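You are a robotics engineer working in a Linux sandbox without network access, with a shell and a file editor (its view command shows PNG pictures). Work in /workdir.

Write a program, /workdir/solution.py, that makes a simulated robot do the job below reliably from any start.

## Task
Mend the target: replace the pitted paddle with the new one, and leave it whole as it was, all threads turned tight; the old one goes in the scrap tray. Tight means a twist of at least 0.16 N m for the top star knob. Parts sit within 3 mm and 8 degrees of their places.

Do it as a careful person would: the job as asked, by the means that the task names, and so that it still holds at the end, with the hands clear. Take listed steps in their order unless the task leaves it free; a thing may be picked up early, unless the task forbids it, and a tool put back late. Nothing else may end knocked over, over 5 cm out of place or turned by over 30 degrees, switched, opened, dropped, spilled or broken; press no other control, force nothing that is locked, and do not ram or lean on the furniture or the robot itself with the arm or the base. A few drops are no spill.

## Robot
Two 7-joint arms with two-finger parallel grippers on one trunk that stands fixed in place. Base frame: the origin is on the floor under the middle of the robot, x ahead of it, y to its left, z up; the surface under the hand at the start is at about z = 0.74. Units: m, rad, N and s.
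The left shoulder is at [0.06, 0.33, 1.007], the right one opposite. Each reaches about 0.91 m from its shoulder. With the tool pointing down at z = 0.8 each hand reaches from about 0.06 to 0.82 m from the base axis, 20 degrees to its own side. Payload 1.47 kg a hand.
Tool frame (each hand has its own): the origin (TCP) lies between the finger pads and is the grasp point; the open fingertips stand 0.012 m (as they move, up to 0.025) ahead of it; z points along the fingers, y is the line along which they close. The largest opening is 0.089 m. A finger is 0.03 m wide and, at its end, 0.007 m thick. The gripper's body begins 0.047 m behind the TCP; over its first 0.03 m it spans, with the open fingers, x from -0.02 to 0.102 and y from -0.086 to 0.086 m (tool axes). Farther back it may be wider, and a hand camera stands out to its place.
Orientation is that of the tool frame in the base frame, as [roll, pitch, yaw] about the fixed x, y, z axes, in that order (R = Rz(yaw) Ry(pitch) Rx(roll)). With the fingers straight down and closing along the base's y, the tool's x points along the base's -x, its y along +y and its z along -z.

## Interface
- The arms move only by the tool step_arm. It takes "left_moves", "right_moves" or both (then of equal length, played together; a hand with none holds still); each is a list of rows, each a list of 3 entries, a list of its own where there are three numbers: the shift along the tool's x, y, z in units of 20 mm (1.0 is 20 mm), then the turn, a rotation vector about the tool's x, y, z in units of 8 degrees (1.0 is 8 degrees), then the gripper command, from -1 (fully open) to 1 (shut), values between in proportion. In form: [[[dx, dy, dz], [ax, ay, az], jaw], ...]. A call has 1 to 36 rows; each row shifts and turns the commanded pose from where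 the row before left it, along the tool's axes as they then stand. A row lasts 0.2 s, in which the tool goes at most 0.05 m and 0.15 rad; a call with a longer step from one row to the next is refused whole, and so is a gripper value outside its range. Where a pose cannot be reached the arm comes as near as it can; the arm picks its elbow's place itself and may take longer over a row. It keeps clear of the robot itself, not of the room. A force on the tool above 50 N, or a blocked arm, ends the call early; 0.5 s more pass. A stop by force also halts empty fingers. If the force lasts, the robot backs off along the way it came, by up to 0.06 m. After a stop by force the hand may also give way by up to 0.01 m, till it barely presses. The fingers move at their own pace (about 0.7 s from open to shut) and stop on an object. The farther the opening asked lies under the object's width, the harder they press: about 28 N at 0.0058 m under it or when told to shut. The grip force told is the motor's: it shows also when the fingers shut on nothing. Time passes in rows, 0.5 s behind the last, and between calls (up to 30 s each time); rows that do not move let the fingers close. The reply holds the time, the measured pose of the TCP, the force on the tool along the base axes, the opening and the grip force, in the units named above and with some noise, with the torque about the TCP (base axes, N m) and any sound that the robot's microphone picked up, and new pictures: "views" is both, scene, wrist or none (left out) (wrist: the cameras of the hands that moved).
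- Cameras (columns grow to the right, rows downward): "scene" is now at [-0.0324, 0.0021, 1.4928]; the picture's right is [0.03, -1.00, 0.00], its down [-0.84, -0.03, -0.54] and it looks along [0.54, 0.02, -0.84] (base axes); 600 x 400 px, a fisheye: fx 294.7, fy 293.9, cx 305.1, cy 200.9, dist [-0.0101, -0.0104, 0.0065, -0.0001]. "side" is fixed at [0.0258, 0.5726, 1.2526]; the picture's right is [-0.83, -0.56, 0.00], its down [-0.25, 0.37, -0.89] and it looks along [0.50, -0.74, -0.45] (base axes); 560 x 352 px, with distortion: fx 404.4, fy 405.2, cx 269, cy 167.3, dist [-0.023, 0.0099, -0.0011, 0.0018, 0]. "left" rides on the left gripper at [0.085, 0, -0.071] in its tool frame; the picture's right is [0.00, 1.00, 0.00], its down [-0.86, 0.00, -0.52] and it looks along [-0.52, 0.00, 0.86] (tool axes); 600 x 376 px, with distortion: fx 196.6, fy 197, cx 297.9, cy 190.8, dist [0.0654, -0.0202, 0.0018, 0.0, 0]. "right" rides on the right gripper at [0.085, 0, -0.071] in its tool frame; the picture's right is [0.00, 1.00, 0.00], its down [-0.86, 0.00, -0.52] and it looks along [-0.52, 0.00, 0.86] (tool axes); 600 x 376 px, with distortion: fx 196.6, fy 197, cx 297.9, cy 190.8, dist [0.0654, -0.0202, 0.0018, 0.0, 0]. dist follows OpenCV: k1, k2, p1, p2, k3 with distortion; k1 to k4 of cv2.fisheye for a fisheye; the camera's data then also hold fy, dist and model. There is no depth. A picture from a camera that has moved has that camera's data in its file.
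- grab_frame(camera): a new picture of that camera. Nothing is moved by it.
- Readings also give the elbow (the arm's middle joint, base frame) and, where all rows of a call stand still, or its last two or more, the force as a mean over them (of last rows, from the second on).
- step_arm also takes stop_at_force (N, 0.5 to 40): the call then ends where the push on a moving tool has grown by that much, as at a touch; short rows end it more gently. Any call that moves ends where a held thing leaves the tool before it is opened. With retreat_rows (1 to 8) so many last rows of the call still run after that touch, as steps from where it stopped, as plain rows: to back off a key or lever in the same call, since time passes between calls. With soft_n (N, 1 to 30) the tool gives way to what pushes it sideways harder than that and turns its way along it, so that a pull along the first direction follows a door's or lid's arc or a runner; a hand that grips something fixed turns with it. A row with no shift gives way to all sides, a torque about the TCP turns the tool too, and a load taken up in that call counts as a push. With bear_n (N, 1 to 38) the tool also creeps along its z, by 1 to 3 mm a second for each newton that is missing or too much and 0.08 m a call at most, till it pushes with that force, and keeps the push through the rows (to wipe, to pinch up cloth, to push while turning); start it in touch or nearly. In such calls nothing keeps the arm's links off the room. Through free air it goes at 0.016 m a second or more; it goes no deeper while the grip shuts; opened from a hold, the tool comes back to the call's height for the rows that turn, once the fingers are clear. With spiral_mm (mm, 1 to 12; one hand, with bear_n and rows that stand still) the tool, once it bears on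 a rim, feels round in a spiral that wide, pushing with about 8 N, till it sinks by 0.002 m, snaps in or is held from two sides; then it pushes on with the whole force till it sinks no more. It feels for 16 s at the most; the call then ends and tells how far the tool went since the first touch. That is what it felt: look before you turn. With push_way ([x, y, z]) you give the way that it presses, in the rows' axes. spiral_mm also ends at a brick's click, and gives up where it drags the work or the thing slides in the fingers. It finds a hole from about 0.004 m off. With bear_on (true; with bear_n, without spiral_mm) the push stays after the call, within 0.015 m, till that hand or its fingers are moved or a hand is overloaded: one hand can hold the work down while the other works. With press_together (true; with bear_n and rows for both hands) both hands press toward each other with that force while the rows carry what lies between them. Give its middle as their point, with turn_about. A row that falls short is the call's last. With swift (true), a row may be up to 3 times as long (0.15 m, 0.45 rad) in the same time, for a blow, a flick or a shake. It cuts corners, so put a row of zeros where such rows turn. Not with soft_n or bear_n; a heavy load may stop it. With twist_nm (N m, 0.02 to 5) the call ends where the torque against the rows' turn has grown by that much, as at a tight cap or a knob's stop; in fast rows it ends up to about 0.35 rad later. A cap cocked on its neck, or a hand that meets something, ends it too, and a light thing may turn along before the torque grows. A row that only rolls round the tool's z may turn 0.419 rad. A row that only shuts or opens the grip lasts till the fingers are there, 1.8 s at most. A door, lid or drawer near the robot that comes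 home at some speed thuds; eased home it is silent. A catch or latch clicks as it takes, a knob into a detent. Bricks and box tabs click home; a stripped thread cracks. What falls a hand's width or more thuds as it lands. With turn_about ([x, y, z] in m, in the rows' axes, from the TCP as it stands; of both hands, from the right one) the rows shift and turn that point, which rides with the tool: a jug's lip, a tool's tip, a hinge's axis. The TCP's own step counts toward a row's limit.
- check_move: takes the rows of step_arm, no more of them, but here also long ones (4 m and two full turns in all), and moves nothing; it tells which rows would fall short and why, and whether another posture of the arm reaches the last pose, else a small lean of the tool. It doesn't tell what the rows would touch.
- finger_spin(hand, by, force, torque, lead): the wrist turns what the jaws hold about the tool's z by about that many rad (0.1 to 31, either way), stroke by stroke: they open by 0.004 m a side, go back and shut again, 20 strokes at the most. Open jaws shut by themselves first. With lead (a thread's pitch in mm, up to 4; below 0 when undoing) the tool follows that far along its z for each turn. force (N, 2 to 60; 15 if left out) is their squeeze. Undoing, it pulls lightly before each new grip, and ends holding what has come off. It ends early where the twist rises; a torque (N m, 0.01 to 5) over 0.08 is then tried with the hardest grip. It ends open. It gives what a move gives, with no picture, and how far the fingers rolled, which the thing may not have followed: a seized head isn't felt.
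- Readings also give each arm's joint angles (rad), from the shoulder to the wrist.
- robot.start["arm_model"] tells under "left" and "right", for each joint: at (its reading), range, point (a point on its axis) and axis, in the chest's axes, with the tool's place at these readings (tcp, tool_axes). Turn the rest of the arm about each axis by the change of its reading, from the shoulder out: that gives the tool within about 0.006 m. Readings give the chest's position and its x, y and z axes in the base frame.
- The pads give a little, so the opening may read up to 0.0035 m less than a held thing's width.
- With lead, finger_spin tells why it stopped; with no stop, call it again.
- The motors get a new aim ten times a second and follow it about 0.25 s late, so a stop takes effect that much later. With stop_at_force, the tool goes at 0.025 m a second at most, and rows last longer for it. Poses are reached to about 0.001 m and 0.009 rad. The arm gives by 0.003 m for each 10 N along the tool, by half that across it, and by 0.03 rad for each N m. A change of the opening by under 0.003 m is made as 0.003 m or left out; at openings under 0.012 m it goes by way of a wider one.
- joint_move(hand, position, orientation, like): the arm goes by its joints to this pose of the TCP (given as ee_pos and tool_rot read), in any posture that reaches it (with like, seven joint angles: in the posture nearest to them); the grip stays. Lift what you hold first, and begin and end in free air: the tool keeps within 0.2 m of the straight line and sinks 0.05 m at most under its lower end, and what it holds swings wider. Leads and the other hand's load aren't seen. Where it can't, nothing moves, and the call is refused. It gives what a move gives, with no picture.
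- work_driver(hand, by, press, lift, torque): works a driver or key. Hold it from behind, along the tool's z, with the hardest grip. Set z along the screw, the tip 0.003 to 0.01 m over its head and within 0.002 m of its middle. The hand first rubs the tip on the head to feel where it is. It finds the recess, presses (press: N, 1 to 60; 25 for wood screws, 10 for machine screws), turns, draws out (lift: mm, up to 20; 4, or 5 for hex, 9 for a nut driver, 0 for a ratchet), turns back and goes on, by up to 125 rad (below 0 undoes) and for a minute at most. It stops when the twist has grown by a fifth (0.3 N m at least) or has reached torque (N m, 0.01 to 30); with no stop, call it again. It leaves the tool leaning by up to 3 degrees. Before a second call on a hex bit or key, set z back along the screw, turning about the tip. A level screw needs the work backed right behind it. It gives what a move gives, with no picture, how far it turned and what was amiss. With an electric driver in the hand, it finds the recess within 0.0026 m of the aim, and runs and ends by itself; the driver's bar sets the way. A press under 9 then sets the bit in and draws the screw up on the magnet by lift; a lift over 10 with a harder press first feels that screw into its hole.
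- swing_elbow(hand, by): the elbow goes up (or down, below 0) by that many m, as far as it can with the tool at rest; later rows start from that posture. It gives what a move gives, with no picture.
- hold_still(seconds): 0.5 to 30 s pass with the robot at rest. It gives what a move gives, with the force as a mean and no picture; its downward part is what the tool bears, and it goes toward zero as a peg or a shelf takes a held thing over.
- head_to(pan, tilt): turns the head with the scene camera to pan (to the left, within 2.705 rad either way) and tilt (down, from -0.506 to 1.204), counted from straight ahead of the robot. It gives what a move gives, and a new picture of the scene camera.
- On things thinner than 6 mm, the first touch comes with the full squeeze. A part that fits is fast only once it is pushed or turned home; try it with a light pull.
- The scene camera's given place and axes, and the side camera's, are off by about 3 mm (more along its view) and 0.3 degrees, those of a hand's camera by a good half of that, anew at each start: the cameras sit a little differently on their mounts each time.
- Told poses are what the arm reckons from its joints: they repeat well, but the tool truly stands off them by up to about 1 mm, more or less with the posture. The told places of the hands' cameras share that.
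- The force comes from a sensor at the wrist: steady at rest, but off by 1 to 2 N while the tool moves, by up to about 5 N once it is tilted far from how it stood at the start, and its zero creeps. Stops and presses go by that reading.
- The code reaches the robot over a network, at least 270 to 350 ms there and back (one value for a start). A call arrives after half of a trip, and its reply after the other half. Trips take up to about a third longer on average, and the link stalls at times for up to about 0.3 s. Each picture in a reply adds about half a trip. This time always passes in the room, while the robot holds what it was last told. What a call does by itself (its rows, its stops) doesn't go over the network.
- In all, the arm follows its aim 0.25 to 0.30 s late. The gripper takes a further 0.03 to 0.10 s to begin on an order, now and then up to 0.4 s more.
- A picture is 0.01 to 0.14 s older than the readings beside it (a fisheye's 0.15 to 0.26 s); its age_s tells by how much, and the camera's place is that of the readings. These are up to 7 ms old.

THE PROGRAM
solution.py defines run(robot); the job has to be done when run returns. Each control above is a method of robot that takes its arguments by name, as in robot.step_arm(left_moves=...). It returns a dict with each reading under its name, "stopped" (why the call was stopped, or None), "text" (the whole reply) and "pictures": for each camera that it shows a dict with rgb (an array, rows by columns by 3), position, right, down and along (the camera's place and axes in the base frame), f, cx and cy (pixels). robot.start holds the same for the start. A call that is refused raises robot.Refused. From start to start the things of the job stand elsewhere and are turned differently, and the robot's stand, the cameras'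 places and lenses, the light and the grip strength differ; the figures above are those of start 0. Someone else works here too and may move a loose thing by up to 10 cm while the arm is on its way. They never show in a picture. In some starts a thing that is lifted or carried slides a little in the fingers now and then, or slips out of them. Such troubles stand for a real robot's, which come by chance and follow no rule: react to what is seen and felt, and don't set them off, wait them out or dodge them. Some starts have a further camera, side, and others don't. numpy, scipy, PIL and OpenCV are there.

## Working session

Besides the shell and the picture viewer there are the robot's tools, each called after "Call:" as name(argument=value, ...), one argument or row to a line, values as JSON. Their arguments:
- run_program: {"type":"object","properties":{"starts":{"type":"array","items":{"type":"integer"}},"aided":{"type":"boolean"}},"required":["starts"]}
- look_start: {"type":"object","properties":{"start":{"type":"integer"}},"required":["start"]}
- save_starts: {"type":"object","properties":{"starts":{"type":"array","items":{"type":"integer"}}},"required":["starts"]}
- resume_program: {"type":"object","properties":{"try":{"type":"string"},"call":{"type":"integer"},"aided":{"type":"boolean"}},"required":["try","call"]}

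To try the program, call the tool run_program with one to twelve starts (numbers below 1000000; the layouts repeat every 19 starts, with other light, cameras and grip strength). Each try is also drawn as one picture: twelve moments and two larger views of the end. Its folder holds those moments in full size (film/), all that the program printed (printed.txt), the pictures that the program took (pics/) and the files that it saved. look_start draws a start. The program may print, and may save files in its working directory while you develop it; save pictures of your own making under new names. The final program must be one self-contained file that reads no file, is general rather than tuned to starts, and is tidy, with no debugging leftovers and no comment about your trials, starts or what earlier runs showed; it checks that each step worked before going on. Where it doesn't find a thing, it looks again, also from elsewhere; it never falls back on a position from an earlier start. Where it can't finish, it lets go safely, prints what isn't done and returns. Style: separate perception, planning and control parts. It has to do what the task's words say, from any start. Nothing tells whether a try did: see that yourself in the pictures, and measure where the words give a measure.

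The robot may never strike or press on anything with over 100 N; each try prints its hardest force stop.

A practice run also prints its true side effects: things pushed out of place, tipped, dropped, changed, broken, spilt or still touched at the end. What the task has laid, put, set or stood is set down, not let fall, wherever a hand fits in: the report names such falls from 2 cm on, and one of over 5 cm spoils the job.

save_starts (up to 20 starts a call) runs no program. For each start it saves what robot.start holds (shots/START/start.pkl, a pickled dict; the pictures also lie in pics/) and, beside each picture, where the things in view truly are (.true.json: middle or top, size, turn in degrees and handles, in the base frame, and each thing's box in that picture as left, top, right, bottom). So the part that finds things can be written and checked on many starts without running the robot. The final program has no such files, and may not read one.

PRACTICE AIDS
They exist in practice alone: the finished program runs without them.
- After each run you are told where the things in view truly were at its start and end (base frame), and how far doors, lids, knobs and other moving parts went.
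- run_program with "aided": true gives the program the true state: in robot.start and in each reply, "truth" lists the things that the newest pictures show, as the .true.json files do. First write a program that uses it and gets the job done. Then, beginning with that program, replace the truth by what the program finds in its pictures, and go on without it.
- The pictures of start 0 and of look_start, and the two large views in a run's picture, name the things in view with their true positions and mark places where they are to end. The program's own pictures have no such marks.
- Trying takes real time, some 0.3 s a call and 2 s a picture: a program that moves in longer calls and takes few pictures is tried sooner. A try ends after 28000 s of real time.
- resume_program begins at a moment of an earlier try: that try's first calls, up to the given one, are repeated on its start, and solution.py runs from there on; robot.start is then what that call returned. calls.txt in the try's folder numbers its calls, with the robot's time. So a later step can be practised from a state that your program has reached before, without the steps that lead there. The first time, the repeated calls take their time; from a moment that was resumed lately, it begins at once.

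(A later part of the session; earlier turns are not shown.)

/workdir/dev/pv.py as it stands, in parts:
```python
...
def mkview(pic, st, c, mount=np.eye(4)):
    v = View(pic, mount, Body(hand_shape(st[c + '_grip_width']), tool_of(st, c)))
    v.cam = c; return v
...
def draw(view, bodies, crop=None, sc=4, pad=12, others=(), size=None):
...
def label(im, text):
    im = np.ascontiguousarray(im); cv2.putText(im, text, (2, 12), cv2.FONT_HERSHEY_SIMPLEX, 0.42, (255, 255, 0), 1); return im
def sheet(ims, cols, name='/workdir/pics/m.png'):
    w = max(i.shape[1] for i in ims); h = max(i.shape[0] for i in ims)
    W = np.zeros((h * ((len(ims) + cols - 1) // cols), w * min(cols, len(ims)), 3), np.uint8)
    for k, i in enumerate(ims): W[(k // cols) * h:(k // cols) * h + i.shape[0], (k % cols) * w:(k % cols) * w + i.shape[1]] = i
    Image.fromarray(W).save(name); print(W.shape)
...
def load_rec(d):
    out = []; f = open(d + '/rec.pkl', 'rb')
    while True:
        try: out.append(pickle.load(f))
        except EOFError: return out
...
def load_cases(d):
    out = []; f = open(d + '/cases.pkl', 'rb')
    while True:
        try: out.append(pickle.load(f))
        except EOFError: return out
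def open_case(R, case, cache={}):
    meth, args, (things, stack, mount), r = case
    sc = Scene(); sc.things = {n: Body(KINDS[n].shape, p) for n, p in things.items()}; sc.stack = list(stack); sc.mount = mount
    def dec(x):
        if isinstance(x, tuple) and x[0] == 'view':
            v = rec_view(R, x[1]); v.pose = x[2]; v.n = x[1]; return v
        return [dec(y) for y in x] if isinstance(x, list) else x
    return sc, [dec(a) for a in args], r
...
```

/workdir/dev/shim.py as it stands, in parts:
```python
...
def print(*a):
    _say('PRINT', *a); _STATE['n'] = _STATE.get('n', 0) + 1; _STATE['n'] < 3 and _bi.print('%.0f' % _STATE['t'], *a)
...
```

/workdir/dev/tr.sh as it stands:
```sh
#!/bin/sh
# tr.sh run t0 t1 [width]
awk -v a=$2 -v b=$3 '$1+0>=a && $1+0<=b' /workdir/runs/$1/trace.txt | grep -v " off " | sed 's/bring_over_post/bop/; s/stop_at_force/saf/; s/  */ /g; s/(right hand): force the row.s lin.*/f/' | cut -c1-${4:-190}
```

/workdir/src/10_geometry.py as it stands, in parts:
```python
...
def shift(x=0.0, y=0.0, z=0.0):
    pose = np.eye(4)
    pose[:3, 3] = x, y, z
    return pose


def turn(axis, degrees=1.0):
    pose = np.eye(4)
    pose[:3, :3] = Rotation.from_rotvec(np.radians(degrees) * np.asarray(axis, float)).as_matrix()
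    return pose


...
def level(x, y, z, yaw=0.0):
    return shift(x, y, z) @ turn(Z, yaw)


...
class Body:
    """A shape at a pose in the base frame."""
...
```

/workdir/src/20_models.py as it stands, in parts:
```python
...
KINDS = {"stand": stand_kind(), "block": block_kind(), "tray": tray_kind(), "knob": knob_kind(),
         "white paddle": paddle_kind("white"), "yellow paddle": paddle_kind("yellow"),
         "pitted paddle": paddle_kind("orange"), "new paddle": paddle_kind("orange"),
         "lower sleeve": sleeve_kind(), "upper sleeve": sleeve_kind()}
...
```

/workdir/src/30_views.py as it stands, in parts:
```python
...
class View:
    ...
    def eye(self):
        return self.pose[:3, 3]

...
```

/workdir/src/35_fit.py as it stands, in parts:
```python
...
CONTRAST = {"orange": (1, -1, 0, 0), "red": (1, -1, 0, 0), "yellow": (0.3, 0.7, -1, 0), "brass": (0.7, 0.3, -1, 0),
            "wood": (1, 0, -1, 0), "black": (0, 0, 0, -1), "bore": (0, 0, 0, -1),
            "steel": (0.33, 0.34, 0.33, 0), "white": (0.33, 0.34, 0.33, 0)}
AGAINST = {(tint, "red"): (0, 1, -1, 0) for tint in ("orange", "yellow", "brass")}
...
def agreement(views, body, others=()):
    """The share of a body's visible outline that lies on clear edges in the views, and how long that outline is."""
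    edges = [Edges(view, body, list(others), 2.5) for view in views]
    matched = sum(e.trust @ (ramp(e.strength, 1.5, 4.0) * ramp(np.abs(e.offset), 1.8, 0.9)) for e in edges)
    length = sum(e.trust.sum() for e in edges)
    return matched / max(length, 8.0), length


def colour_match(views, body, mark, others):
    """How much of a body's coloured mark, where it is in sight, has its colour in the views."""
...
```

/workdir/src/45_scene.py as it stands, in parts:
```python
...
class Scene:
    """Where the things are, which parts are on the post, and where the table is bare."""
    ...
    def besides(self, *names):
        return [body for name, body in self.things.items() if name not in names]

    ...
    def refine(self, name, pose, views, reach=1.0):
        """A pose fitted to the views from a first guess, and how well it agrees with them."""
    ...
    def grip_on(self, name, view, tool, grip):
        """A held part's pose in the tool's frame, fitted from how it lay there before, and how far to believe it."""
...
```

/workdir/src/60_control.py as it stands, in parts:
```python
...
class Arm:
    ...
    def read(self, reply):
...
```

```bash
cd /workdir && dev/tr.sh 042_start36 400 930 170 | grep -v -E "travel|reposture" | head -120
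```

```text
 412.1 refine stand 1 0.99 at [ 0.47 -0.085 0.74 ] err [ 0.4 -1.8 0.1] yaw -70.3/-70 tilt 0.0/0
 412.1 refine upper sleeve 1 1.00 at [0.313 0.053 0.746] err [-0.6 1.5 -1.6] yaw -94.8/-89 tilt 90.0/90
 412.1 grasp upper sleeve back 0.200 cost 6.6 open 0.040 MAKESHIFT lean 30 [-0.0244 0.0185 0.0031] yaw -95 room 0.0024
 424.3 #171 close_on.hover.move r 6 [0.3096 0.005 0.8231] F [0.5, 0.2, 1.0] Tz 0.04 w 0.0412 
 424.3 refine upper sleeve 2 0.91 at [0.313 0.056 0.755] err [-0.6 3.8 7.3] yaw -132.2/-89 tilt 89.0/90
 424.3 refine upper sleeve 2 0.53 at [0.314 0.056 0.756] err [0. 4.3 8.4] yaw -1.0/-89 tilt 11.1/90
 424.3 refine upper sleeve 2 0.90 at [0.314 0.056 0.756] err [-0.1 3.9 8.2] yaw -5.4/-89 tilt 88.0/90
 424.3 refine upper sleeve 2 0.90 at [0.314 0.056 0.757] err [-0.5 3.9 8.8] yaw -97.2/-89 tilt 90.1/90
 424.3 refine upper sleeve 2 0.47 at [0.315 0.055 0.755] err [1. 3. 7.4] yaw -122.7/-89 tilt 92.0/90
 424.3 refine upper sleeve 2 0.38 at [0.314 0.059 0.758] err [0.1 6.7 9.5] yaw -83.0/-89 tilt 92.0/90
 424.3 refine upper sleeve 2 0.49 at [0.312 0.055 0.757] err [-1.8 3.3 8.8] yaw -57.6/-89 tilt 95.6/90
 424.3 refine upper sleeve 2 0.90 at [0.313 0.056 0.757] err [-0.7 3.9 8.9] yaw -170.5/-89 tilt 87.7/90
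 424.3 refine upper sleeve 2 0.91 at [0.313 0.056 0.756] err [-0.6 3.8 8.1] yaw -136.8/-89 tilt 88.7/90
 424.3 grasp upper sleeve clutter 1.0000 back 0.186 cost 6.2 open 0.036 [-0.0161 0.0003 -0.0016] yaw 1 room 0.0029
 433.3 #174 close_on.hover.move r 6 [0.3153 0.0563 0.8117] F [0.7, 0.3, 0.3] Tz 0.0 w 0.0363 
 436.1 #175 close_on.reach_for.feel r 9 {'saf': 4} [0.3147 0.0556 0.7723] F [0.7, 0.1, 0.3] Tz 0.01 w 0.0363 
 441.9 #176 close_on.reach_for.grip r 1 [0.3147 0.0555 0.7724] F [0.9, 0.1, 0.5] Tz 0.0 w 0.0195 
 443.6 #177 rise.<genexpr>.feel r 4 {'saf': 5} [0.3153 0.055 0.7913] F [0.9, -0.1, -2.3] Tz 0.0 w 0.0195 
 447.2 refine stand 1 0.95 at [ 0.471 -0.083 0.74 ] err [ 0.7 -0.4 0.1] yaw -70.2/-70 tilt 0.0/0
 447.2 grip_on upper sleeve belief 0.49 change [ 0.3 -1.4 7.5 -0. 1. -0.9] share 0.58 at [ 0.336 -0.013 0.961] err [-1.4 -0.1 1.1] yaw -151.0/-90 tilt 87.3/90
 450.1 grip_on upper sleeve belief 0.60 change [ 0. -1.6 7.9 -0. 1.6 -1.3] share 0.69 at [ 0.336 -0.012 0.961] err [ 0.1 -0.3 0.6] yaw 171.7/-130 tilt 87.0/90
 455.8 #185 set_down.lower.move r 5 [ 0.338 -0.0105 0.8278] F [0.8, -0.1, -2.1] Tz 0.0 w 0.0195 
 458.7 #186 set_down.lower.feel r 10 {'saf': 3} [ 0.337 -0.0106 0.7805] F [0.6, 0.2, -2.1] Tz 0.0 w 0.0195 
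 460.4 #187 set_down.lower.feel r 10 {'saf': 2} [ 0.338 -0.01 0.7768] F [0.6, -0.2, 0.0] Tz -0.01 w 0.0195 STOP 5 f
 461.7 #188 leave.let_go.grip r 1 [ 0.3373 -0.0102 0.7771] F [0.8, 0.0, 0.2] Tz 0.0 w 0.0357 
 463.1 #189 lower.leave.move r 3 [ 0.336 -0.0103 0.827 ] F [0.8, 0.2, 0.1] Tz 0.0 w 0.0357 
 463.1 refine upper sleeve 1 0.99 at [ 0.338 -0.014 0.748] err [-1.1 -1.7 -0.1] yaw -155.6/-92 tilt 87.6/90
 465.7 PRINT Trying to put back the sleeve: the upper sleeve lay awkwardly and has to be picked up anew
 469.5 refine new paddle 2 0.21 at [ 0.469 -0.084 0.835] err [ 8.2 3.1 -1.1] yaw 109.1/124 tilt 0.7/3
 469.5 refine new paddle 2 0.27 at [ 0.47 -0.084 0.831] err [ 7.8 3. -5.2] yaw 110.0/124 tilt 0.1/3
 469.5 refine new paddle 2 0.86 at [ 0.47 -0.084 0.837] err [-0.9 -1.4 -0.2] yaw 124.2/124 tilt 2.1/3
 469.5 refine new paddle 2 0.86 at [ 0.47 -0.084 0.837] err [-1. -1.4 -0.2] yaw 124.3/124 tilt 2.1/3
 469.5 refine new paddle 2 0.86 at [ 0.47 -0.084 0.837] err [-0.9 -1.4 -0.2] yaw 124.2/124 tilt 2.1/3
 469.5 refine new paddle 2 0.00 at [ 0.47 -0.084 0.921] err [12.3 4.6 84.7] yaw 103.7/124 tilt 0.1/3
 469.5 refine upper sleeve 2 0.00 at [ 0.47 -0.084 0.866] err [-0. -1. 53.5] yaw -70.2/-65 tilt 0.0/2
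 469.5 refine upper sleeve 2 0.00 at [ 0.47 -0.084 0.922] err [ -0.1 -0.9 108.7] yaw -155.2/-65 tilt 0.1/2
 469.5 refine upper sleeve 2 0.48 at [ 0.341 -0.014 0.747] err [ 1.8 -1.5 -1.2] yaw 31.2/-92 tilt 6.5/90
 469.5 refine upper sleeve 2 0.50 at [ 0.339 -0.013 0.751] err [ 0.4 -0.6 2.7] yaw 72.6/-92 tilt 7.5/90
 469.5 refine upper sleeve 2 0.00 at [ 0.48 -0.22 0.75] err [ 10. -137.1 -62.7] yaw 10.0/-65 tilt 1.2/2
 469.5 refine upper sleeve 2 0.00 at [ 0.48 -0.22 0.75] err [ 10. -137.2 -62.8] yaw 40.6/-65 tilt 1.3/2
 469.5 refine upper sleeve 2 0.48 at [ 0.338 -0.013 0.747] err [-0.9 -1. -1.1] yaw -175.6/-92 tilt 90.9/90
 469.5 refine upper sleeve 2 0.51 at [ 0.337 -0.016 0.75 ] err [-1.6 -3.9 1.8] yaw 45.2/-92 tilt 89.2/90
 469.5 refine upper sleeve 2 0.00 at [ 0.48 -0.225 0.749] err [ 9.7 -141.9 -63.6] yaw 131.7/-65 tilt 89.7/2
 469.5 refine upper sleeve 2 0.00 at [ 0.481 -0.224 0.748] err [ 10.8 -141.1 -65.4] yaw -120.2/-65 tilt 90.2/2
 501.3 refine new paddle 2 0.87 at [ 0.47 -0.084 0.837] err [-1. -1.4 -0.3] yaw 124.2/124 tilt 2.2/3
 501.3 refine upper sleeve 2 0.00 at [ 0.47 -0.084 0.861] err [-0.1 -0.9 47.8] yaw -70.0/-65 tilt 0.1/2
 501.3 refine upper sleeve 2 0.00 at [ 0.47 -0.084 0.921] err [ -0.1 -1. 107.7] yaw -156.0/-65 tilt 0.2/2
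 501.3 refine upper sleeve 2 0.54 at [ 0.339 -0.013 0.748] err [ 0.3 -0.6 -0.3] yaw 48.9/-92 tilt 5.5/90
 501.3 refine upper sleeve 2 0.44 at [ 0.34 -0.016 0.749] err [ 0.9 -3.6 0.9] yaw 88.2/-92 tilt 4.4/90
 501.3 refine upper sleeve 2 0.00 at [ 0.481 -0.221 0.749] err [ 10.8 -137.7 -63.7] yaw 12.3/-65 tilt 1.2/2
 501.3 refine upper sleeve 2 0.00 at [ 0.48 -0.221 0.75 ] err [ 10.1 -137.6 -62.8] yaw 50.4/-65 tilt 1.8/2
 501.3 refine upper sleeve 2 0.52 at [ 0.339 -0.012 0.747] err [-0.3 -0.3 -1.3] yaw 1.8/-92 tilt 86.6/90
 501.3 refine upper sleeve 2 0.43 at [ 0.337 -0.014 0.75 ] err [-2.1 -2.5 1.7] yaw 20.3/-92 tilt 89.3/90
 501.3 refine upper sleeve 2 0.00 at [ 0.48 -0.22 0.749] err [ 9.7 -137.3 -64.4] yaw -19.8/-65 tilt 90.7/2
 501.3 refine upper sleeve 2 0.00 at [ 0.299 -0.224 0.744] err [ -40.4 -212.1 -3.7] yaw -26.6/-92 tilt 88.5/90
 506.8 refine new paddle 2 0.85 at [ 0.47 -0.084 0.837] err [-0.7 -1.2 -0.6] yaw 124.1/124 tilt 2.3/3
 506.8 refine upper sleeve 2 0.00 at [ 0.47 -0.084 0.865] err [-0.1 -1. 51.9] yaw -70.1/-65 tilt 0.0/2
 506.8 refine upper sleeve 2 0.00 at [ 0.47 -0.084 0.922] err [ -0. -0.7 108.8] yaw -155.1/-65 tilt 0.3/2
 506.8 refine upper sleeve 2 0.46 at [ 0.341 -0.013 0.748] err [ 1.8 -1. -0.4] yaw 50.8/-92 tilt 7.4/90
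 506.8 refine upper sleeve 2 0.44 at [ 0.341 -0.016 0.747] err [ 1.7 -4. -1.4] yaw 90.3/-92 tilt 4.6/90
 506.8 refine upper sleeve 2 0.00 at [ 0.48 -0.221 0.75 ] err [ 10.1 -137.5 -63.1] yaw 9.2/-65 tilt 1.4/2
 506.8 refine upper sleeve 2 0.00 at [ 0.479 -0.221 0.752] err [ 8.6 -138.2 -61.1] yaw 40.7/-65 tilt 5.3/2
 506.8 refine upper sleeve 2 0.48 at [ 0.338 -0.012 0.748] err [-1.2 -0.2 0.3] yaw 0.7/-92 tilt 89.4/90
 506.8 refine upper sleeve 2 0.47 at [ 0.337 -0.016 0.751] err [-1.7 -4.3 2.5] yaw 60.9/-92 tilt 89.4/90
 506.8 refine upper sleeve 2 0.00 at [ 0.479 -0.222 0.751] err [ 8.7 -139.4 -61.8] yaw 129.7/-65 tilt 89.6/2
 506.8 refine upper sleeve 2 0.00 at [ 0.299 -0.219 0.749] err [ -39.8 -207.1 0.8] yaw -108.6/-92 tilt 91.0/90
 513.2 refine new paddle 2 0.54 at [ 0.47 -0.084 0.837] err [-0.8 -1.1 -0.4] yaw 123.9/124 tilt 2.3/3
 513.2 refine new paddle 2 0.54 at [ 0.47 -0.084 0.837] err [-0.9 -1.1 -0.3] yaw 123.9/124 tilt 2.4/3
 513.2 refine new paddle 2 0.54 at [ 0.47 -0.084 0.837] err [-0.9 -1.1 -0.3] yaw 123.9/124 tilt 2.5/3
 513.2 refine new paddle 2 0.54 at [ 0.47 -0.084 0.837] err [-0.9 -1.1 -0.3] yaw 123.9/124 tilt 2.5/3
 513.2 refine new paddle 2 0.54 at [ 0.47 -0.084 0.837] err [-0.9 -1.1 -0.3] yaw 123.9/124 tilt 2.5/3
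 513.2 refine new paddle 2 0.00 at [ 0.47 -0.084 0.924] err [-1.4 -1.7 88.5] yaw 125.1/124 tilt 0.6/3
 513.2 refine upper sleeve 2 0.00 at [ 0.47 -0.084 0.864] err [-0.2 -0.9 50.7] yaw -70.4/-65 tilt 0.2/2
 513.2 refine upper sleeve 2 0.00 at [ 0.47 -0.084 0.924] err [ -0.1 -0.9 110.7] yaw -155.7/-65 tilt 0.0/2
 513.2 refine upper sleeve 2 0.00 at [ 0.484 -0.226 0.749] err [ 13.9 -142.6 -64.5] yaw 29.5/-65 tilt 0.9/2
 513.2 refine upper sleeve 2 0.00 at [ 0.338 -0.317 0.751] err [-131.7 -233.7 -62.4] yaw 170.2/-65 tilt 0.1/2
 513.2 refine upper sleeve 2 0.00 at [ 0.34 -0.317 0.746] err [-129.6 -233.6 -67.2] yaw 118.6/-65 tilt 1.9/2
 513.2 refine upper sleeve 2 0.00 at [ 0.341 -0.294 0.751] err [-129.5 -211.4 -61.7] yaw 100.0/-65 tilt 0.3/2
 513.2 refine upper sleeve 2 0.00 at [ 0.338 -0.314 0.746] err [-131.8 -231.4 -66.7] yaw 86.8/-65 tilt 88.7/2
 513.2 refine upper sleeve 2 0.00 at [ 0.482 -0.318 0.749] err [ 11.9 -234.7 -64.3] yaw 172.9/-65 tilt 87.3/2
 513.2 refine upper sleeve 2 0.00 at [ 0.481 -0.314 0.746] err [ 11.5 -231. -67.1] yaw 66.3/-65 tilt 88.8/2
 513.2 refine upper sleeve 2 0.00 at [ 0.34 -0.317 0.75 ] err [-130.1 -233.7 -63. ] yaw 178.3/-65 tilt 87.2/2
 522.7 refine new paddle 2 0.95 at [ 0.47 -0.084 0.837] err [-0.6 -1. -0.1] yaw 123.5/124 tilt 2.1/3
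 522.7 refine upper sleeve 2 0.00 at [ 0.47 -0.084 0.864] err [ 0. -0.9 51.4] yaw -70.4/-65 tilt 0.2/2
 522.7 refine upper sleeve 2 0.00 at [ 0.47 -0.084 0.927] err [ -0.1 -1. 113.7] yaw -155.6/-65 tilt 0.0/2
 522.7 refine upper sleeve 2 0.50 at [ 0.338 -0.013 0.751] err [-1. -1. 2.7] yaw 168.7/-92 tilt 4.3/90
 522.7 refine upper sleeve 2 0.62 at [ 0.338 -0.012 0.751] err [-0.7 -0.1 3. ] yaw 31.2/-92 tilt 8.3/90
 522.7 refine upper sleeve 2 0.00 at [ 0.439 -0.222 0.755] err [ -31.4 -139.4 -57.6] yaw 89.8/-65 tilt 1.0/2
 522.7 refine upper sleeve 2 0.00 at [ 0.452 -0.22 0.751] err [ -18. -136.8 -61.5] yaw 10.3/-65 tilt 2.7/2
 522.7 refine upper sleeve 2 0.90 at [ 0.338 -0.012 0.747] err [-0.8 -0.1 -1.4] yaw 155.6/-92 tilt 90.6/90
 522.7 refine upper sleeve 2 0.41 at [ 0.342 -0.011 0.749] err [2.8 1.2 1.3] yaw -118.3/-92 tilt 93.1/90
 522.7 refine upper sleeve 2 0.00 at [ 0.45 -0.22 0.751] err [ -19.7 -136.5 -61.9] yaw 172.5/-65 tilt 87.0/2
 522.7 refine upper sleeve 2 0.00 at [ 0.441 -0.219 0.753] err [ -28.7 -136.2 -60. ] yaw -34.1/-65 tilt 89.9/2
 522.7 refine upper sleeve 2 0.80 at [ 0.338 -0.011 0.75 ] err [-0.9 0.6 2.2] yaw 1.9/-92 tilt 12.5/90
 522.7 refine upper sleeve 2 0.90 at [ 0.338 -0.012 0.747] err [-0.7 -0.2 -1.2] yaw 98.5/-92 tilt 90.2/90
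 522.7 refine upper sleeve 2 0.89 at [ 0.338 -0.012 0.746] err [-0.8 -0.1 -1.6] yaw 77.2/-92 tilt 90.0/90
 522.7 refine upper sleeve 2 0.48 at [ 0.342 -0.011 0.748] err [2.6 0.7 0.5] yaw -124.7/-92 tilt 93.3/90
 522.7 refine upper sleeve 2 0.34 at [ 0.336 -0.01 0.746] err [-3.3 2.2 -2. ] yaw 88.7/-92 tilt 89.7/90
 522.7 refine upper sleeve 2 0.50 at [ 0.337 -0.012 0.749] err [-2.5 0. 1.5] yaw -53.0/-92 tilt 92.9/90
 522.7 refine upper sleeve 2 0.90 at [ 0.338 -0.012 0.747] err [-0.7 -0.3 -1.2] yaw 121.5/-92 tilt 89.2/90
 522.7 grasp upper sleeve back 0.207 cost 0.2 open 0.036 [-0.0242 -0.0001 0.0109] yaw 1 room 0.0021
 528.2 refine stand 1 0.86 at [ 0.471 -0.084 0.74 ] err [ 0.6 -0.5 0.1] yaw -70.2/-70 tilt 0.0/0
 528.2 refine upper sleeve 1 0.51 at [ 0.339 -0.011 0.747] err [-0.5 1. -1.4] yaw 131.8/-92 tilt 89.8/90
 528.2 refine upper sleeve 1 0.58 at [ 0.339 -0.016 0.746] err [-0.5 -3.6 -2.1] yaw 148.6/-92 tilt 89.7/90
 528.2 PRINT Trying to put back the sleeve: the upper sleeve is not where it was
 556.7 refine new paddle 2 0.87 at [ 0.47 -0.084 0.837] err [-1. -1.4 -0.2] yaw 124.3/124 tilt 2.2/3
 556.7 refine upper sleeve 2 0.00 at [ 0.47 -0.084 0.862] err [-0.1 -1. 49.3] yaw -70.2/-65 tilt 0.0/2
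 556.7 refine upper sleeve 2 0.00 at [ 0.47 -0.084 0.921] err [ -0.1 -0.9 107.5] yaw 155.7/-65 tilt 0.2/2
 556.7 refine upper sleeve 2 0.51 at [ 0.34 -0.012 0.746] err [ 1.4 0. -1.5] yaw 49.0/-92 tilt 3.4/90
 556.7 refine upper sleeve 2 0.42 at [ 0.34 -0.016 0.749] err [ 1.2 -4.1 0.7] yaw 89.2/-92 tilt 4.5/90
 556.7 refine upper sleeve 2 0.00 at [ 0.481 -0.22 0.749] err [ 11. -137.4 -63.9] yaw 12.0/-65 tilt 0.8/2
 556.7 refine upper sleeve 2 0.00 at [ 0.481 -0.22 0.75 ] err [ 10.5 -136.9 -63.3] yaw 40.2/-65 tilt 0.6/2
 556.7 refine upper sleeve 2 0.53 at [ 0.338 -0.011 0.748] err [-0.7 0.7 0.4] yaw 7.1/-92 tilt 84.8/90
 556.7 refine upper sleeve 2 0.45 at [ 0.337 -0.015 0.75 ] err [-2.1 -2.7 1.9] yaw -4.7/-92 tilt 89.7/90
 556.7 refine upper sleeve 2 0.00 at [ 0.48 -0.22 0.748] err [ 10.4 -136.9 -65.3] yaw -8.1/-65 tilt 90.9/2
 556.7 refine upper sleeve 2 0.00 at [ 0.299 -0.224 0.744] err [ -40.3 -212.1 -3.6] yaw -38.6/-92 tilt 89.1/90
 562.4 refine new paddle 2 0.85 at [ 0.47 -0.084 0.837] err [-0.9 -1.3 -0.2] yaw 124.2/124 tilt 2.2/3
 562.4 refine upper sleeve 2 0.00 at [ 0.47 -0.084 0.863] err [-0.1 -1. 49.5] yaw -70.3/-65 tilt 0.0/2
 562.4 refine upper sleeve 2 0.00 at [ 0.47 -0.084 0.922] err [ -0.2 -1.2 108.6] yaw 156.0/-65 tilt 0.3/2
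 562.4 refine upper sleeve 2 0.46 at [ 0.34 -0.014 0.75 ] err [ 0.9 -1.8 2. ] yaw 50.2/-92 tilt 9.4/90
```

```bash
cd /workdir && nproc && free -g | head -2 && ls runs | sed 's/_start.*//' | uniq -c | tail -14 && ls runs/*/cases.pkl | wc -l && cat > dev/sleeve_cases.py <<'E'
exec(open('/workdir/dev/pv.py').read())
out=[]
for d in sorted(glob.glob('/workdir/runs/0[34][0-9]_start*')):
    if not os.path.exists(d+'/cases.pkl'): continue
    R=load_rec(d); C=load_cases(d)
    for c in C:
        if c[0]!='refine' or c[1][0]!='upper sleeve': continue
        pose=c[1][1]; vs=c[1][2]
        T=[t for t in R[vs[-1][1]][2].get('truth',[]) if t['name']=='brass sleeve' and 'centre' in t and t['centre'][2]<0.79]
        if pose[2,3]>0.79 or not T: continue
        t=T[0]; dist=np.linalg.norm(pose[:3,3]-t['centre'])
        out.append(dict(d=d,case=c,truth=t,dist=dist,recs={v[1]:(R[v[1]], next(R[j] for j in range(v[1],-1,-1) if isinstance(R[j][2],dict) and 'right_ee_pos' in R[j][2])) for v in vs}))
print(len(out))
import collections
print(collections.Counter((o['dist']<0.012, o['truth']['tilt']>45, len(o['case'][1][2])) for o in out))
pickle.dump(out,open('/tmp/sleeve_cases.pkl','wb'))
E
python3 dev/sleeve_cases.py; ls -la /tmp/sleeve_cases.pkl
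```

```text
2
               total        used        free      shared  buff/cache   available
Mem:               3           0           3           0           0           3
      1 029
      4 030
     12 031
     12 032
     10 033
     12 034
      4 035
      1 036
      1 037
      1 038
      1 039
      6 040
      4 041
      6 042
110
1307
Counter({(np.False_, True, 2): 523, (np.True_, True, 2): 466, (np.True_, False, 2): 188, (np.True_, False, 1): 70, (np.False_, False, 2): 30, (np.True_, True, 1): 30})
-rw-r--r-- 1 agent agent 244317935 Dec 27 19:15 /tmp/sleeve_cases.pkl
```

```bash
cd /workdir && cat > dev/sleeve_eval.py <<'E'
exec(open('/workdir/dev/pv.py').read())
import collections
O=pickle.load(open('/tmp/sleeve_cases.pkl','rb'))
def openc(o):
    meth,args,(things,stack,mount),r=o['case']
    sc=Scene(); sc.things={n:Body(KINDS[n].shape,p) for n,p in things.items()}; sc.stack=list(stack); sc.mount=mount
    vs=[]
    for v in args[2]:
        rec,st=o['recs'][v[1]]
        w=mkview(rec[2]['pictures']['right'],st[2],'right'); w.pose=v[2]; vs.append(w)
    return sc,vs,args
# one case for each set of views, started from the truth
seen=set(); G=[]
for o in O:
    key=(o['d'],tuple(v[1] for v in o['case'][1][2]))
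    if key in seen or o['dist']>0.012: continue
    seen.add(key); G.append(o)
def true_poses(t):
    c=t['centre']
    if t['tilt']<45: return [level(*c,0)]
    return [level(*c,t['yaw']+k)@turn(Y,90) for k in (0,90)]
def run(label):
    rows=collections.defaultdict(list)
    for o in G:
        sc,vs,args=o.setdefault('open',openc(o)); t=o['truth']
        for v in vs: v.likenesses={}
        ps=true_poses(t)
        res=max((sc.refine('upper sleeve',shift(0.001,-0.001,0)@p,vs,1.0) for p in ps),key=lambda r:r[1])
        e=(res[0][:3,3]-t['centre'])*1000
        far=vs[-1].eye[2]>1.0
        rows[('lying' if t['tilt']>45 else 'stand','far' if far else 'near',len(vs))].append((res[1],np.hypot(*e[:2]),e[2]))
        o['res']=res
    print(label)
    for k in sorted(rows):
        a=np.array(rows[k]); print('  ',k,len(a),'supp p10 %.2f med %.2f <.6: %d | xy med %.1f p90 %.1f | z med %.1f p10 %.1f p90 %.1f'%(np.percentile(a[:,0],10),np.median(a[:,0]),(a[:,0]<0.6).sum(),np.median(a[:,1]),np.percentile(a[:,1],90),np.median(a[:,2]),*np.percentile(a[:,2],[10,90])))
if __name__=='__main__':
    print(len(G))
    run('base')
    for mix in [(0.5,0.2,-1,0),(0.35,0.15,-1,0),(0.2,0.1,-1,0)]:
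        AGAINST['brass','']=mix; run(str(mix))
E
time python3 dev/sleeve_eval.py
```

```text
200
base
   ('lying', 'far', 1) 19 supp p10 0.55 med 0.60 <.6: 6 | xy med 1.4 p90 4.5 | z med -0.3 p10 -0.5 p90 0.4
   ('lying', 'far', 2) 53 supp p10 0.52 med 0.63 <.6: 14 | xy med 1.0 p90 3.2 | z med -0.7 p10 -1.6 p90 0.2
   ('lying', 'near', 1) 4 supp p10 0.78 med 0.95 <.6: 0 | xy med 1.1 p90 1.6 | z med -1.1 p10 -1.9 p90 -0.4
   ('lying', 'near', 2) 12 supp p10 0.82 med 0.86 <.6: 0 | xy med 1.1 p90 2.0 | z med -0.4 p10 -0.8 p90 0.1
   ('stand', 'far', 1) 37 supp p10 0.84 med 0.89 <.6: 1 | xy med 1.2 p90 2.1 | z med -0.2 p10 -0.3 p90 0.1
   ('stand', 'far', 2) 8 supp p10 0.84 med 0.89 <.6: 0 | xy med 1.3 p90 1.7 | z med 0.4 p10 -0.2 p90 1.0
   ('stand', 'near', 1) 31 supp p10 0.95 med 0.98 <.6: 0 | xy med 1.1 p90 1.7 | z med -0.5 p10 -1.1 p90 0.0
   ('stand', 'near', 2) 36 supp p10 0.89 med 0.91 <.6: 0 | xy med 1.1 p90 1.9 | z med -1.2 p10 -2.0 p90 -0.3
(0.5, 0.2, -1, 0)
   ('lying', 'far', 1) 19 supp p10 0.92 med 0.97 <.6: 0 | xy med 1.2 p90 2.2 | z med -0.6 p10 -0.7 p90 -0.2
   ('lying', 'far', 2) 53 supp p10 0.72 med 0.91 <.6: 0 | xy med 1.1 p90 2.0 | z med -0.6 p10 -1.0 p90 0.0
   ('lying', 'near', 1) 4 supp p10 0.93 med 0.98 <.6: 0 | xy med 1.1 p90 1.7 | z med -0.7 p10 -1.4 p90 0.1
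   ('lying', 'near', 2) 12 supp p10 0.94 med 0.96 <.6: 0 | xy med 1.3 p90 1.7 | z med -0.4 p10 -1.0 p90 -0.1
   ('stand', 'far', 1) 37 supp p10 0.83 med 1.00 <.6: 2 | xy med 1.1 p90 2.2 | z med -0.0 p10 -0.3 p90 0.3
   ('stand', 'far', 2) 8 supp p10 0.92 med 0.99 <.6: 0 | xy med 1.2 p90 1.7 | z med 0.1 p10 -0.4 p90 0.5
   ('stand', 'near', 1) 31 supp p10 0.98 med 0.99 <.6: 0 | xy med 1.0 p90 1.7 | z med -0.1 p10 -0.8 p90 0.9
   ('stand', 'near', 2) 36 supp p10 0.92 med 0.98 <.6: 0 | xy med 1.1 p90 1.9 | z med -0.9 p10 -1.8 p90 0.3
(0.35, 0.15, -1, 0)
   ('lying', 'far', 1) 19 supp p10 0.96 med 0.97 <.6: 0 | xy med 1.5 p90 2.0 | z med -0.5 p10 -0.7 p90 -0.2
   ('lying', 'far', 2) 53 supp p10 0.68 med 0.94 <.6: 2 | xy med 1.4 p90 1.8 | z med -0.4 p10 -0.7 p90 0.1
   ('lying', 'near', 1) 4 supp p10 0.92 med 0.96 <.6: 0 | xy med 1.2 p90 1.8 | z med -0.5 p10 -1.1 p90 0.3
   ('lying', 'near', 2) 12 supp p10 0.94 med 0.97 <.6: 0 | xy med 1.2 p90 1.6 | z med -0.4 p10 -1.0 p90 0.1
   ('stand', 'far', 1) 37 supp p10 0.66 med 0.91 <.6: 2 | xy med 1.0 p90 2.0 | z med -0.1 p10 -0.5 p90 0.2
   ('stand', 'far', 2) 8 supp p10 0.84 med 0.97 <.6: 0 | xy med 1.0 p90 1.7 | z med -0.4 p10 -0.8 p90 0.3
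   ('stand', 'near', 1) 31 supp p10 0.97 med 0.99 <.6: 0 | xy med 1.0 p90 1.9 | z med 0.0 p10 -0.8 p90 1.8
   ('stand', 'near', 2) 36 supp p10 0.79 med 0.94 <.6: 0 | xy med 1.0 p90 1.6 | z med -0.4 p10 -1.4 p90 1.5
(0.2, 0.1, -1, 0)
   ('lying', 'far', 1) 19 supp p10 0.89 med 0.97 <.6: 0 | xy med 1.2 p90 1.9 | z med -0.4 p10 -0.6 p90 -0.0
   ('lying', 'far', 2) 53 supp p10 0.70 med 0.92 <.6: 0 | xy med 1.2 p90 2.0 | z med -0.1 p10 -0.8 p90 0.3
   ('lying', 'near', 1) 4 supp p10 0.90 med 0.93 <.6: 0 | xy med 1.2 p90 1.8 | z med -0.6 p10 -1.0 p90 0.4
   ('lying', 'near', 2) 12 supp p10 0.90 med 0.97 <.6: 0 | xy med 1.3 p90 1.7 | z med -0.5 p10 -0.9 p90 0.1
   ('stand', 'far', 1) 37 supp p10 0.55 med 0.73 <.6: 9 | xy med 1.3 p90 2.0 | z med -0.4 p10 -0.6 p90 -0.1
   ('stand', 'far', 2) 8 supp p10 0.75 med 0.84 <.6: 0 | xy med 1.3 p90 1.8 | z med -0.6 p10 -1.3 p90 -0.2
   ('stand', 'near', 1) 31 supp p10 0.76 med 0.99 <.6: 1 | xy med 1.0 p90 1.8 | z med -0.3 p10 -1.5 p90 0.6
   ('stand', 'near', 2) 36 supp p10 0.72 med 0.87 <.6: 0 | xy med 1.0 p90 1.7 | z med 0.0 p10 -0.9 p90 1.6
real	1m41.706s
user	1m40.308s
sys	0m1.494s
```

```bash
cd /workdir && cat > /tmp/e2.py <<'E'
__name__='x'
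exec(open('/workdir/dev/sleeve_eval.py').read())
import random
random.seed(1)
F=[o for o in O if o['dist']>0.03]; random.shuffle(F); F=F[:250]
for mix in [(0.7,0.3,-1,0),(0.5,0.2,-1,0)]:
    CONTRAST['brass']=mix
    s=[]
    for o in F:
        sc,vs,args=openc(o)
        r=sc.refine('upper sleeve',args[1],vs,2.5)
        s.append(r[1] if np.linalg.norm(r[0][:3,3]-o['truth']['centre'])>0.015 else 0)
    print(mix,'false top',np.sort(s)[::-1][:10].round(2))
    run(str(mix))
    for o in G:
        if o['res'][1]<0.7: print('   low',o['d'][-14:],[v[1] for v in o['case'][1][2]],o['truth']['centre'],o['truth']['tilt'],'%.2f'%o['res'][1]) if mix[0]<0.6 else 0
E
time python3 /tmp/e2.py
```

```text
(0.7, 0.3, -1, 0) false top [0.47 0.45 0.42 0.42 0.41 0.41 0.4  0.4  0.4  0.4 ]
(0.7, 0.3, -1, 0)
   ('lying', 'far', 1) 19 supp p10 0.55 med 0.60 <.6: 6 | xy med 1.4 p90 4.5 | z med -0.3 p10 -0.5 p90 0.4
   ('lying', 'far', 2) 53 supp p10 0.52 med 0.63 <.6: 14 | xy med 1.0 p90 3.2 | z med -0.7 p10 -1.6 p90 0.2
   ('lying', 'near', 1) 4 supp p10 0.78 med 0.95 <.6: 0 | xy med 1.1 p90 1.6 | z med -1.1 p10 -1.9 p90 -0.4
   ('lying', 'near', 2) 12 supp p10 0.82 med 0.86 <.6: 0 | xy med 1.1 p90 2.0 | z med -0.4 p10 -0.8 p90 0.1
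   ('stand', 'far', 1) 37 supp p10 0.84 med 0.89 <.6: 1 | xy med 1.2 p90 2.1 | z med -0.2 p10 -0.3 p90 0.1
   ('stand', 'far', 2) 8 supp p10 0.84 med 0.89 <.6: 0 | xy med 1.3 p90 1.7 | z med 0.4 p10 -0.2 p90 1.0
   ('stand', 'near', 1) 31 supp p10 0.95 med 0.98 <.6: 0 | xy med 1.1 p90 1.7 | z med -0.5 p10 -1.1 p90 0.0
   ('stand', 'near', 2) 36 supp p10 0.89 med 0.91 <.6: 0 | xy med 1.1 p90 1.9 | z med -1.2 p10 -2.0 p90 -0.3
(0.5, 0.2, -1, 0) false top [0.48 0.44 0.44 0.43 0.41 0.4  0.4  0.4  0.4  0.4 ]
(0.5, 0.2, -1, 0)
   ('lying', 'far', 1) 19 supp p10 0.92 med 0.97 <.6: 0 | xy med 1.2 p90 2.2 | z med -0.6 p10 -0.7 p90 -0.2
   ('lying', 'far', 2) 53 supp p10 0.72 med 0.91 <.6: 0 | xy med 1.1 p90 2.0 | z med -0.6 p10 -1.0 p90 0.0
   ('lying', 'near', 1) 4 supp p10 0.93 med 0.98 <.6: 0 | xy med 1.1 p90 1.7 | z med -0.7 p10 -1.4 p90 0.1
   ('lying', 'near', 2) 12 supp p10 0.94 med 0.96 <.6: 0 | xy med 1.3 p90 1.7 | z med -0.4 p10 -1.0 p90 -0.2
   ('stand', 'far', 1) 37 supp p10 0.83 med 1.00 <.6: 2 | xy med 1.1 p90 2.2 | z med -0.0 p10 -0.3 p90 0.3
   ('stand', 'far', 2) 8 supp p10 0.92 med 0.99 <.6: 0 | xy med 1.2 p90 1.7 | z med 0.1 p10 -0.4 p90 0.5
   ('stand', 'near', 1) 31 supp p10 0.98 med 0.99 <.6: 0 | xy med 1.0 p90 1.7 | z med -0.1 p10 -0.8 p90 0.9
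   ('stand', 'near', 2) 36 supp p10 0.92 med 0.98 <.6: 0 | xy med 1.1 p90 1.9 | z med -0.9 p10 -1.8 p90 0.3
   low ns/030_start60 [113, 115] [0.377, 0.094, 0.752] 90 0.69
   low ns/030_start60 [303, 305] [0.377, 0.094, 0.752] 90 0.61
   low ns/031_start78 [142] [0.36, -0.192, 0.751] 0 0.47
   low ns/031_start86 [144] [0.505, -0.12, 0.751] 0 0.47
real	1m46.187s
user	1m44.608s
sys	0m1.704s
```

```bash
cd /workdir && cat > /tmp/e3.py <<'E'
exec(open('/workdir/dev/pv.py').read())
import collections
rows=collections.defaultdict(list)
for d in sorted(glob.glob('/workdir/runs/03[12]_start*'))+sorted(glob.glob('/workdir/runs/04[02]_start*')):
    if not os.path.exists(d+'/cases.pkl'): continue
    R=load_rec(d); C=load_cases(d)
    for c in C:
        if c[1][0]!='upper sleeve': continue
        if c[0]=='refine' and (c[1][1][2,3]<0.79 or c[1][1][2,3]>0.9 or len(c[1][2])>1): continue
        sc,args,r=open_case(R,c)
        v=args[1] if c[0]=='grip_on' else args[2][0]
        T=[t for t in v.truth if t['name']=='brass sleeve' and 'centre' in t and t['centre'][2]>0.83]
        if not T: continue
        for mix in [(0.7,0.3,-1,0),(0.5,0.2,-1,0)]:
            CONTRAST['brass']=mix
            if c[0]=='grip_on':
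                g,b=sc.grip_on(*args); p=args[2]@g
            else: p,b=sc.refine(*args)
            e=(p[:3,3]-T[0]['centre'])*1000
            rows[c[0],mix].append((b,np.hypot(*e[:2]),e[2]))
for k in sorted(rows):
    a=np.array(rows[k]); print('  ',k,len(a),'supp min %.2f p10 %.2f med %.2f <.6: %d | xy med %.1f p90 %.1f max %.1f | z med %.1f p10 %.1f p90 %.1f'%(a[:,0].min(),np.percentile(a[:,0],10),np.median(a[:,0]),(a[:,0]<0.6).sum(),np.median(a[:,1]),np.percentile(a[:,1],90),a[:,1].max(),np.median(a[:,2]),*np.percentile(a[:,2],[10,90])))
E
time python3 /tmp/e3.py
```

```text
   ('grip_on', (0.5, 0.2, -1, 0)) 66 supp min 0.50 p10 0.77 med 0.88 <.6: 2 | xy med 1.3 p90 2.6 max 4.9 | z med 0.1 p10 -1.9 p90 1.7
   ('grip_on', (0.7, 0.3, -1, 0)) 66 supp min 0.47 p10 0.67 med 0.85 <.6: 5 | xy med 1.3 p90 2.4 max 3.2 | z med -0.3 p10 -2.2 p90 1.2
   ('refine', (0.5, 0.2, -1, 0)) 59 supp min 0.65 p10 0.72 med 0.85 <.6: 0 | xy med 1.1 p90 1.9 max 2.4 | z med -0.4 p10 -1.0 p90 0.5
   ('refine', (0.7, 0.3, -1, 0)) 59 supp min 0.75 p10 0.81 med 0.88 <.6: 0 | xy med 1.2 p90 1.9 max 2.4 | z med -0.4 p10 -1.0 p90 0.7
real	0m14.806s
user	0m13.847s
sys	0m1.052s
```

```bash
cd /workdir && cat > /tmp/e4.py <<'E'
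__name__='x'
exec(open('/workdir/dev/sleeve_eval.py').read())
ims=[]
for o in G:
    if (o['d'][-11:],o['case'][1][2][0][1]) in (('031_start78',142),('031_start86',144),('030_start60',303)):
        for mix in [(0.7,0.3,-1,0),(0.6,0.25,-1,0),(0.5,0.2,-1,0)]:
            CONTRAST['brass']=mix
            sc,vs,args=openc(o); t=o['truth']
            res=max((sc.refine('upper sleeve',shift(0.001,-0.001,0)@p,vs,1.0) for p in true_poses(t)),key=lambda r:r[1])
            b=Body(KINDS['upper sleeve'].shape,res[0])
            print(o['d'][-11:],mix,'%.2f'%res[1],agreement(vs,b,sc.besides('upper sleeve')),colour_match(vs,b,KINDS['upper sleeve'].mark,sc.besides('upper sleeve')))
            ims.append(label(draw(vs[0],[b],others=sc.besides('upper sleeve'),size=280),'%.2f'%res[1]))
sheet(ims,3)
E
python3 /tmp/e4.py
```

```text
030_start60 (0.7, 0.3, -1, 0) 0.61 (np.float64(0.6080842395795961), np.float64(69.0)) 0.8132038981536777
030_start60 (0.6, 0.25, -1, 0) 0.61 (np.float64(0.6080842395795961), np.float64(69.0)) 0.8132038981536777
030_start60 (0.5, 0.2, -1, 0) 0.61 (np.float64(0.6080842395795961), np.float64(69.0)) 0.8132038981536777
031_start78 (0.7, 0.3, -1, 0) 0.67 (np.float64(0.9891200599782344), np.float64(34.0)) 0.3251380193682218
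031_start78 (0.6, 0.25, -1, 0) 0.59 (np.float64(0.8168729509781045), np.float64(37.0)) 0.35405992295376826
031_start78 (0.5, 0.2, -1, 0) 0.47 (np.float64(0.48223222171245383), np.float64(33.0)) 0.44414580307308243
031_start78 (0.7, 0.3, -1, 0) 0.96 (np.float64(0.9613961688534908), np.float64(116.0)) 0.6952894033096235
031_start78 (0.6, 0.25, -1, 0) 0.91 (np.float64(0.9054301470294587), np.float64(118.0)) 0.701681155904646
031_start78 (0.5, 0.2, -1, 0) 0.80 (np.float64(0.7987330187291429), np.float64(119.0)) 0.7098118039837277
031_start86 (0.7, 0.3, -1, 0) 0.38 (np.float64(0.5657663614173781), np.float64(33.0)) 0.29419698805294253
031_start86 (0.6, 0.25, -1, 0) 0.41 (np.float64(0.550344419033391), np.float64(34.0)) 0.35810173891315406
031_start86 (0.5, 0.2, -1, 0) 0.47 (np.float64(0.5696588799937545), np.float64(34.0)) 0.3897731872208228
031_start86 (0.7, 0.3, -1, 0) 0.81 (np.float64(0.8142008339074122), np.float64(120.0)) 0.5895881067656231
031_start86 (0.6, 0.25, -1, 0) 0.80 (np.float64(0.8005857014740974), np.float64(119.0)) 0.5910905740333805
031_start86 (0.5, 0.2, -1, 0) 0.79 (np.float64(0.7926080850793654), np.float64(119.0)) 0.5923522526000141
(1400, 840, 3)
```

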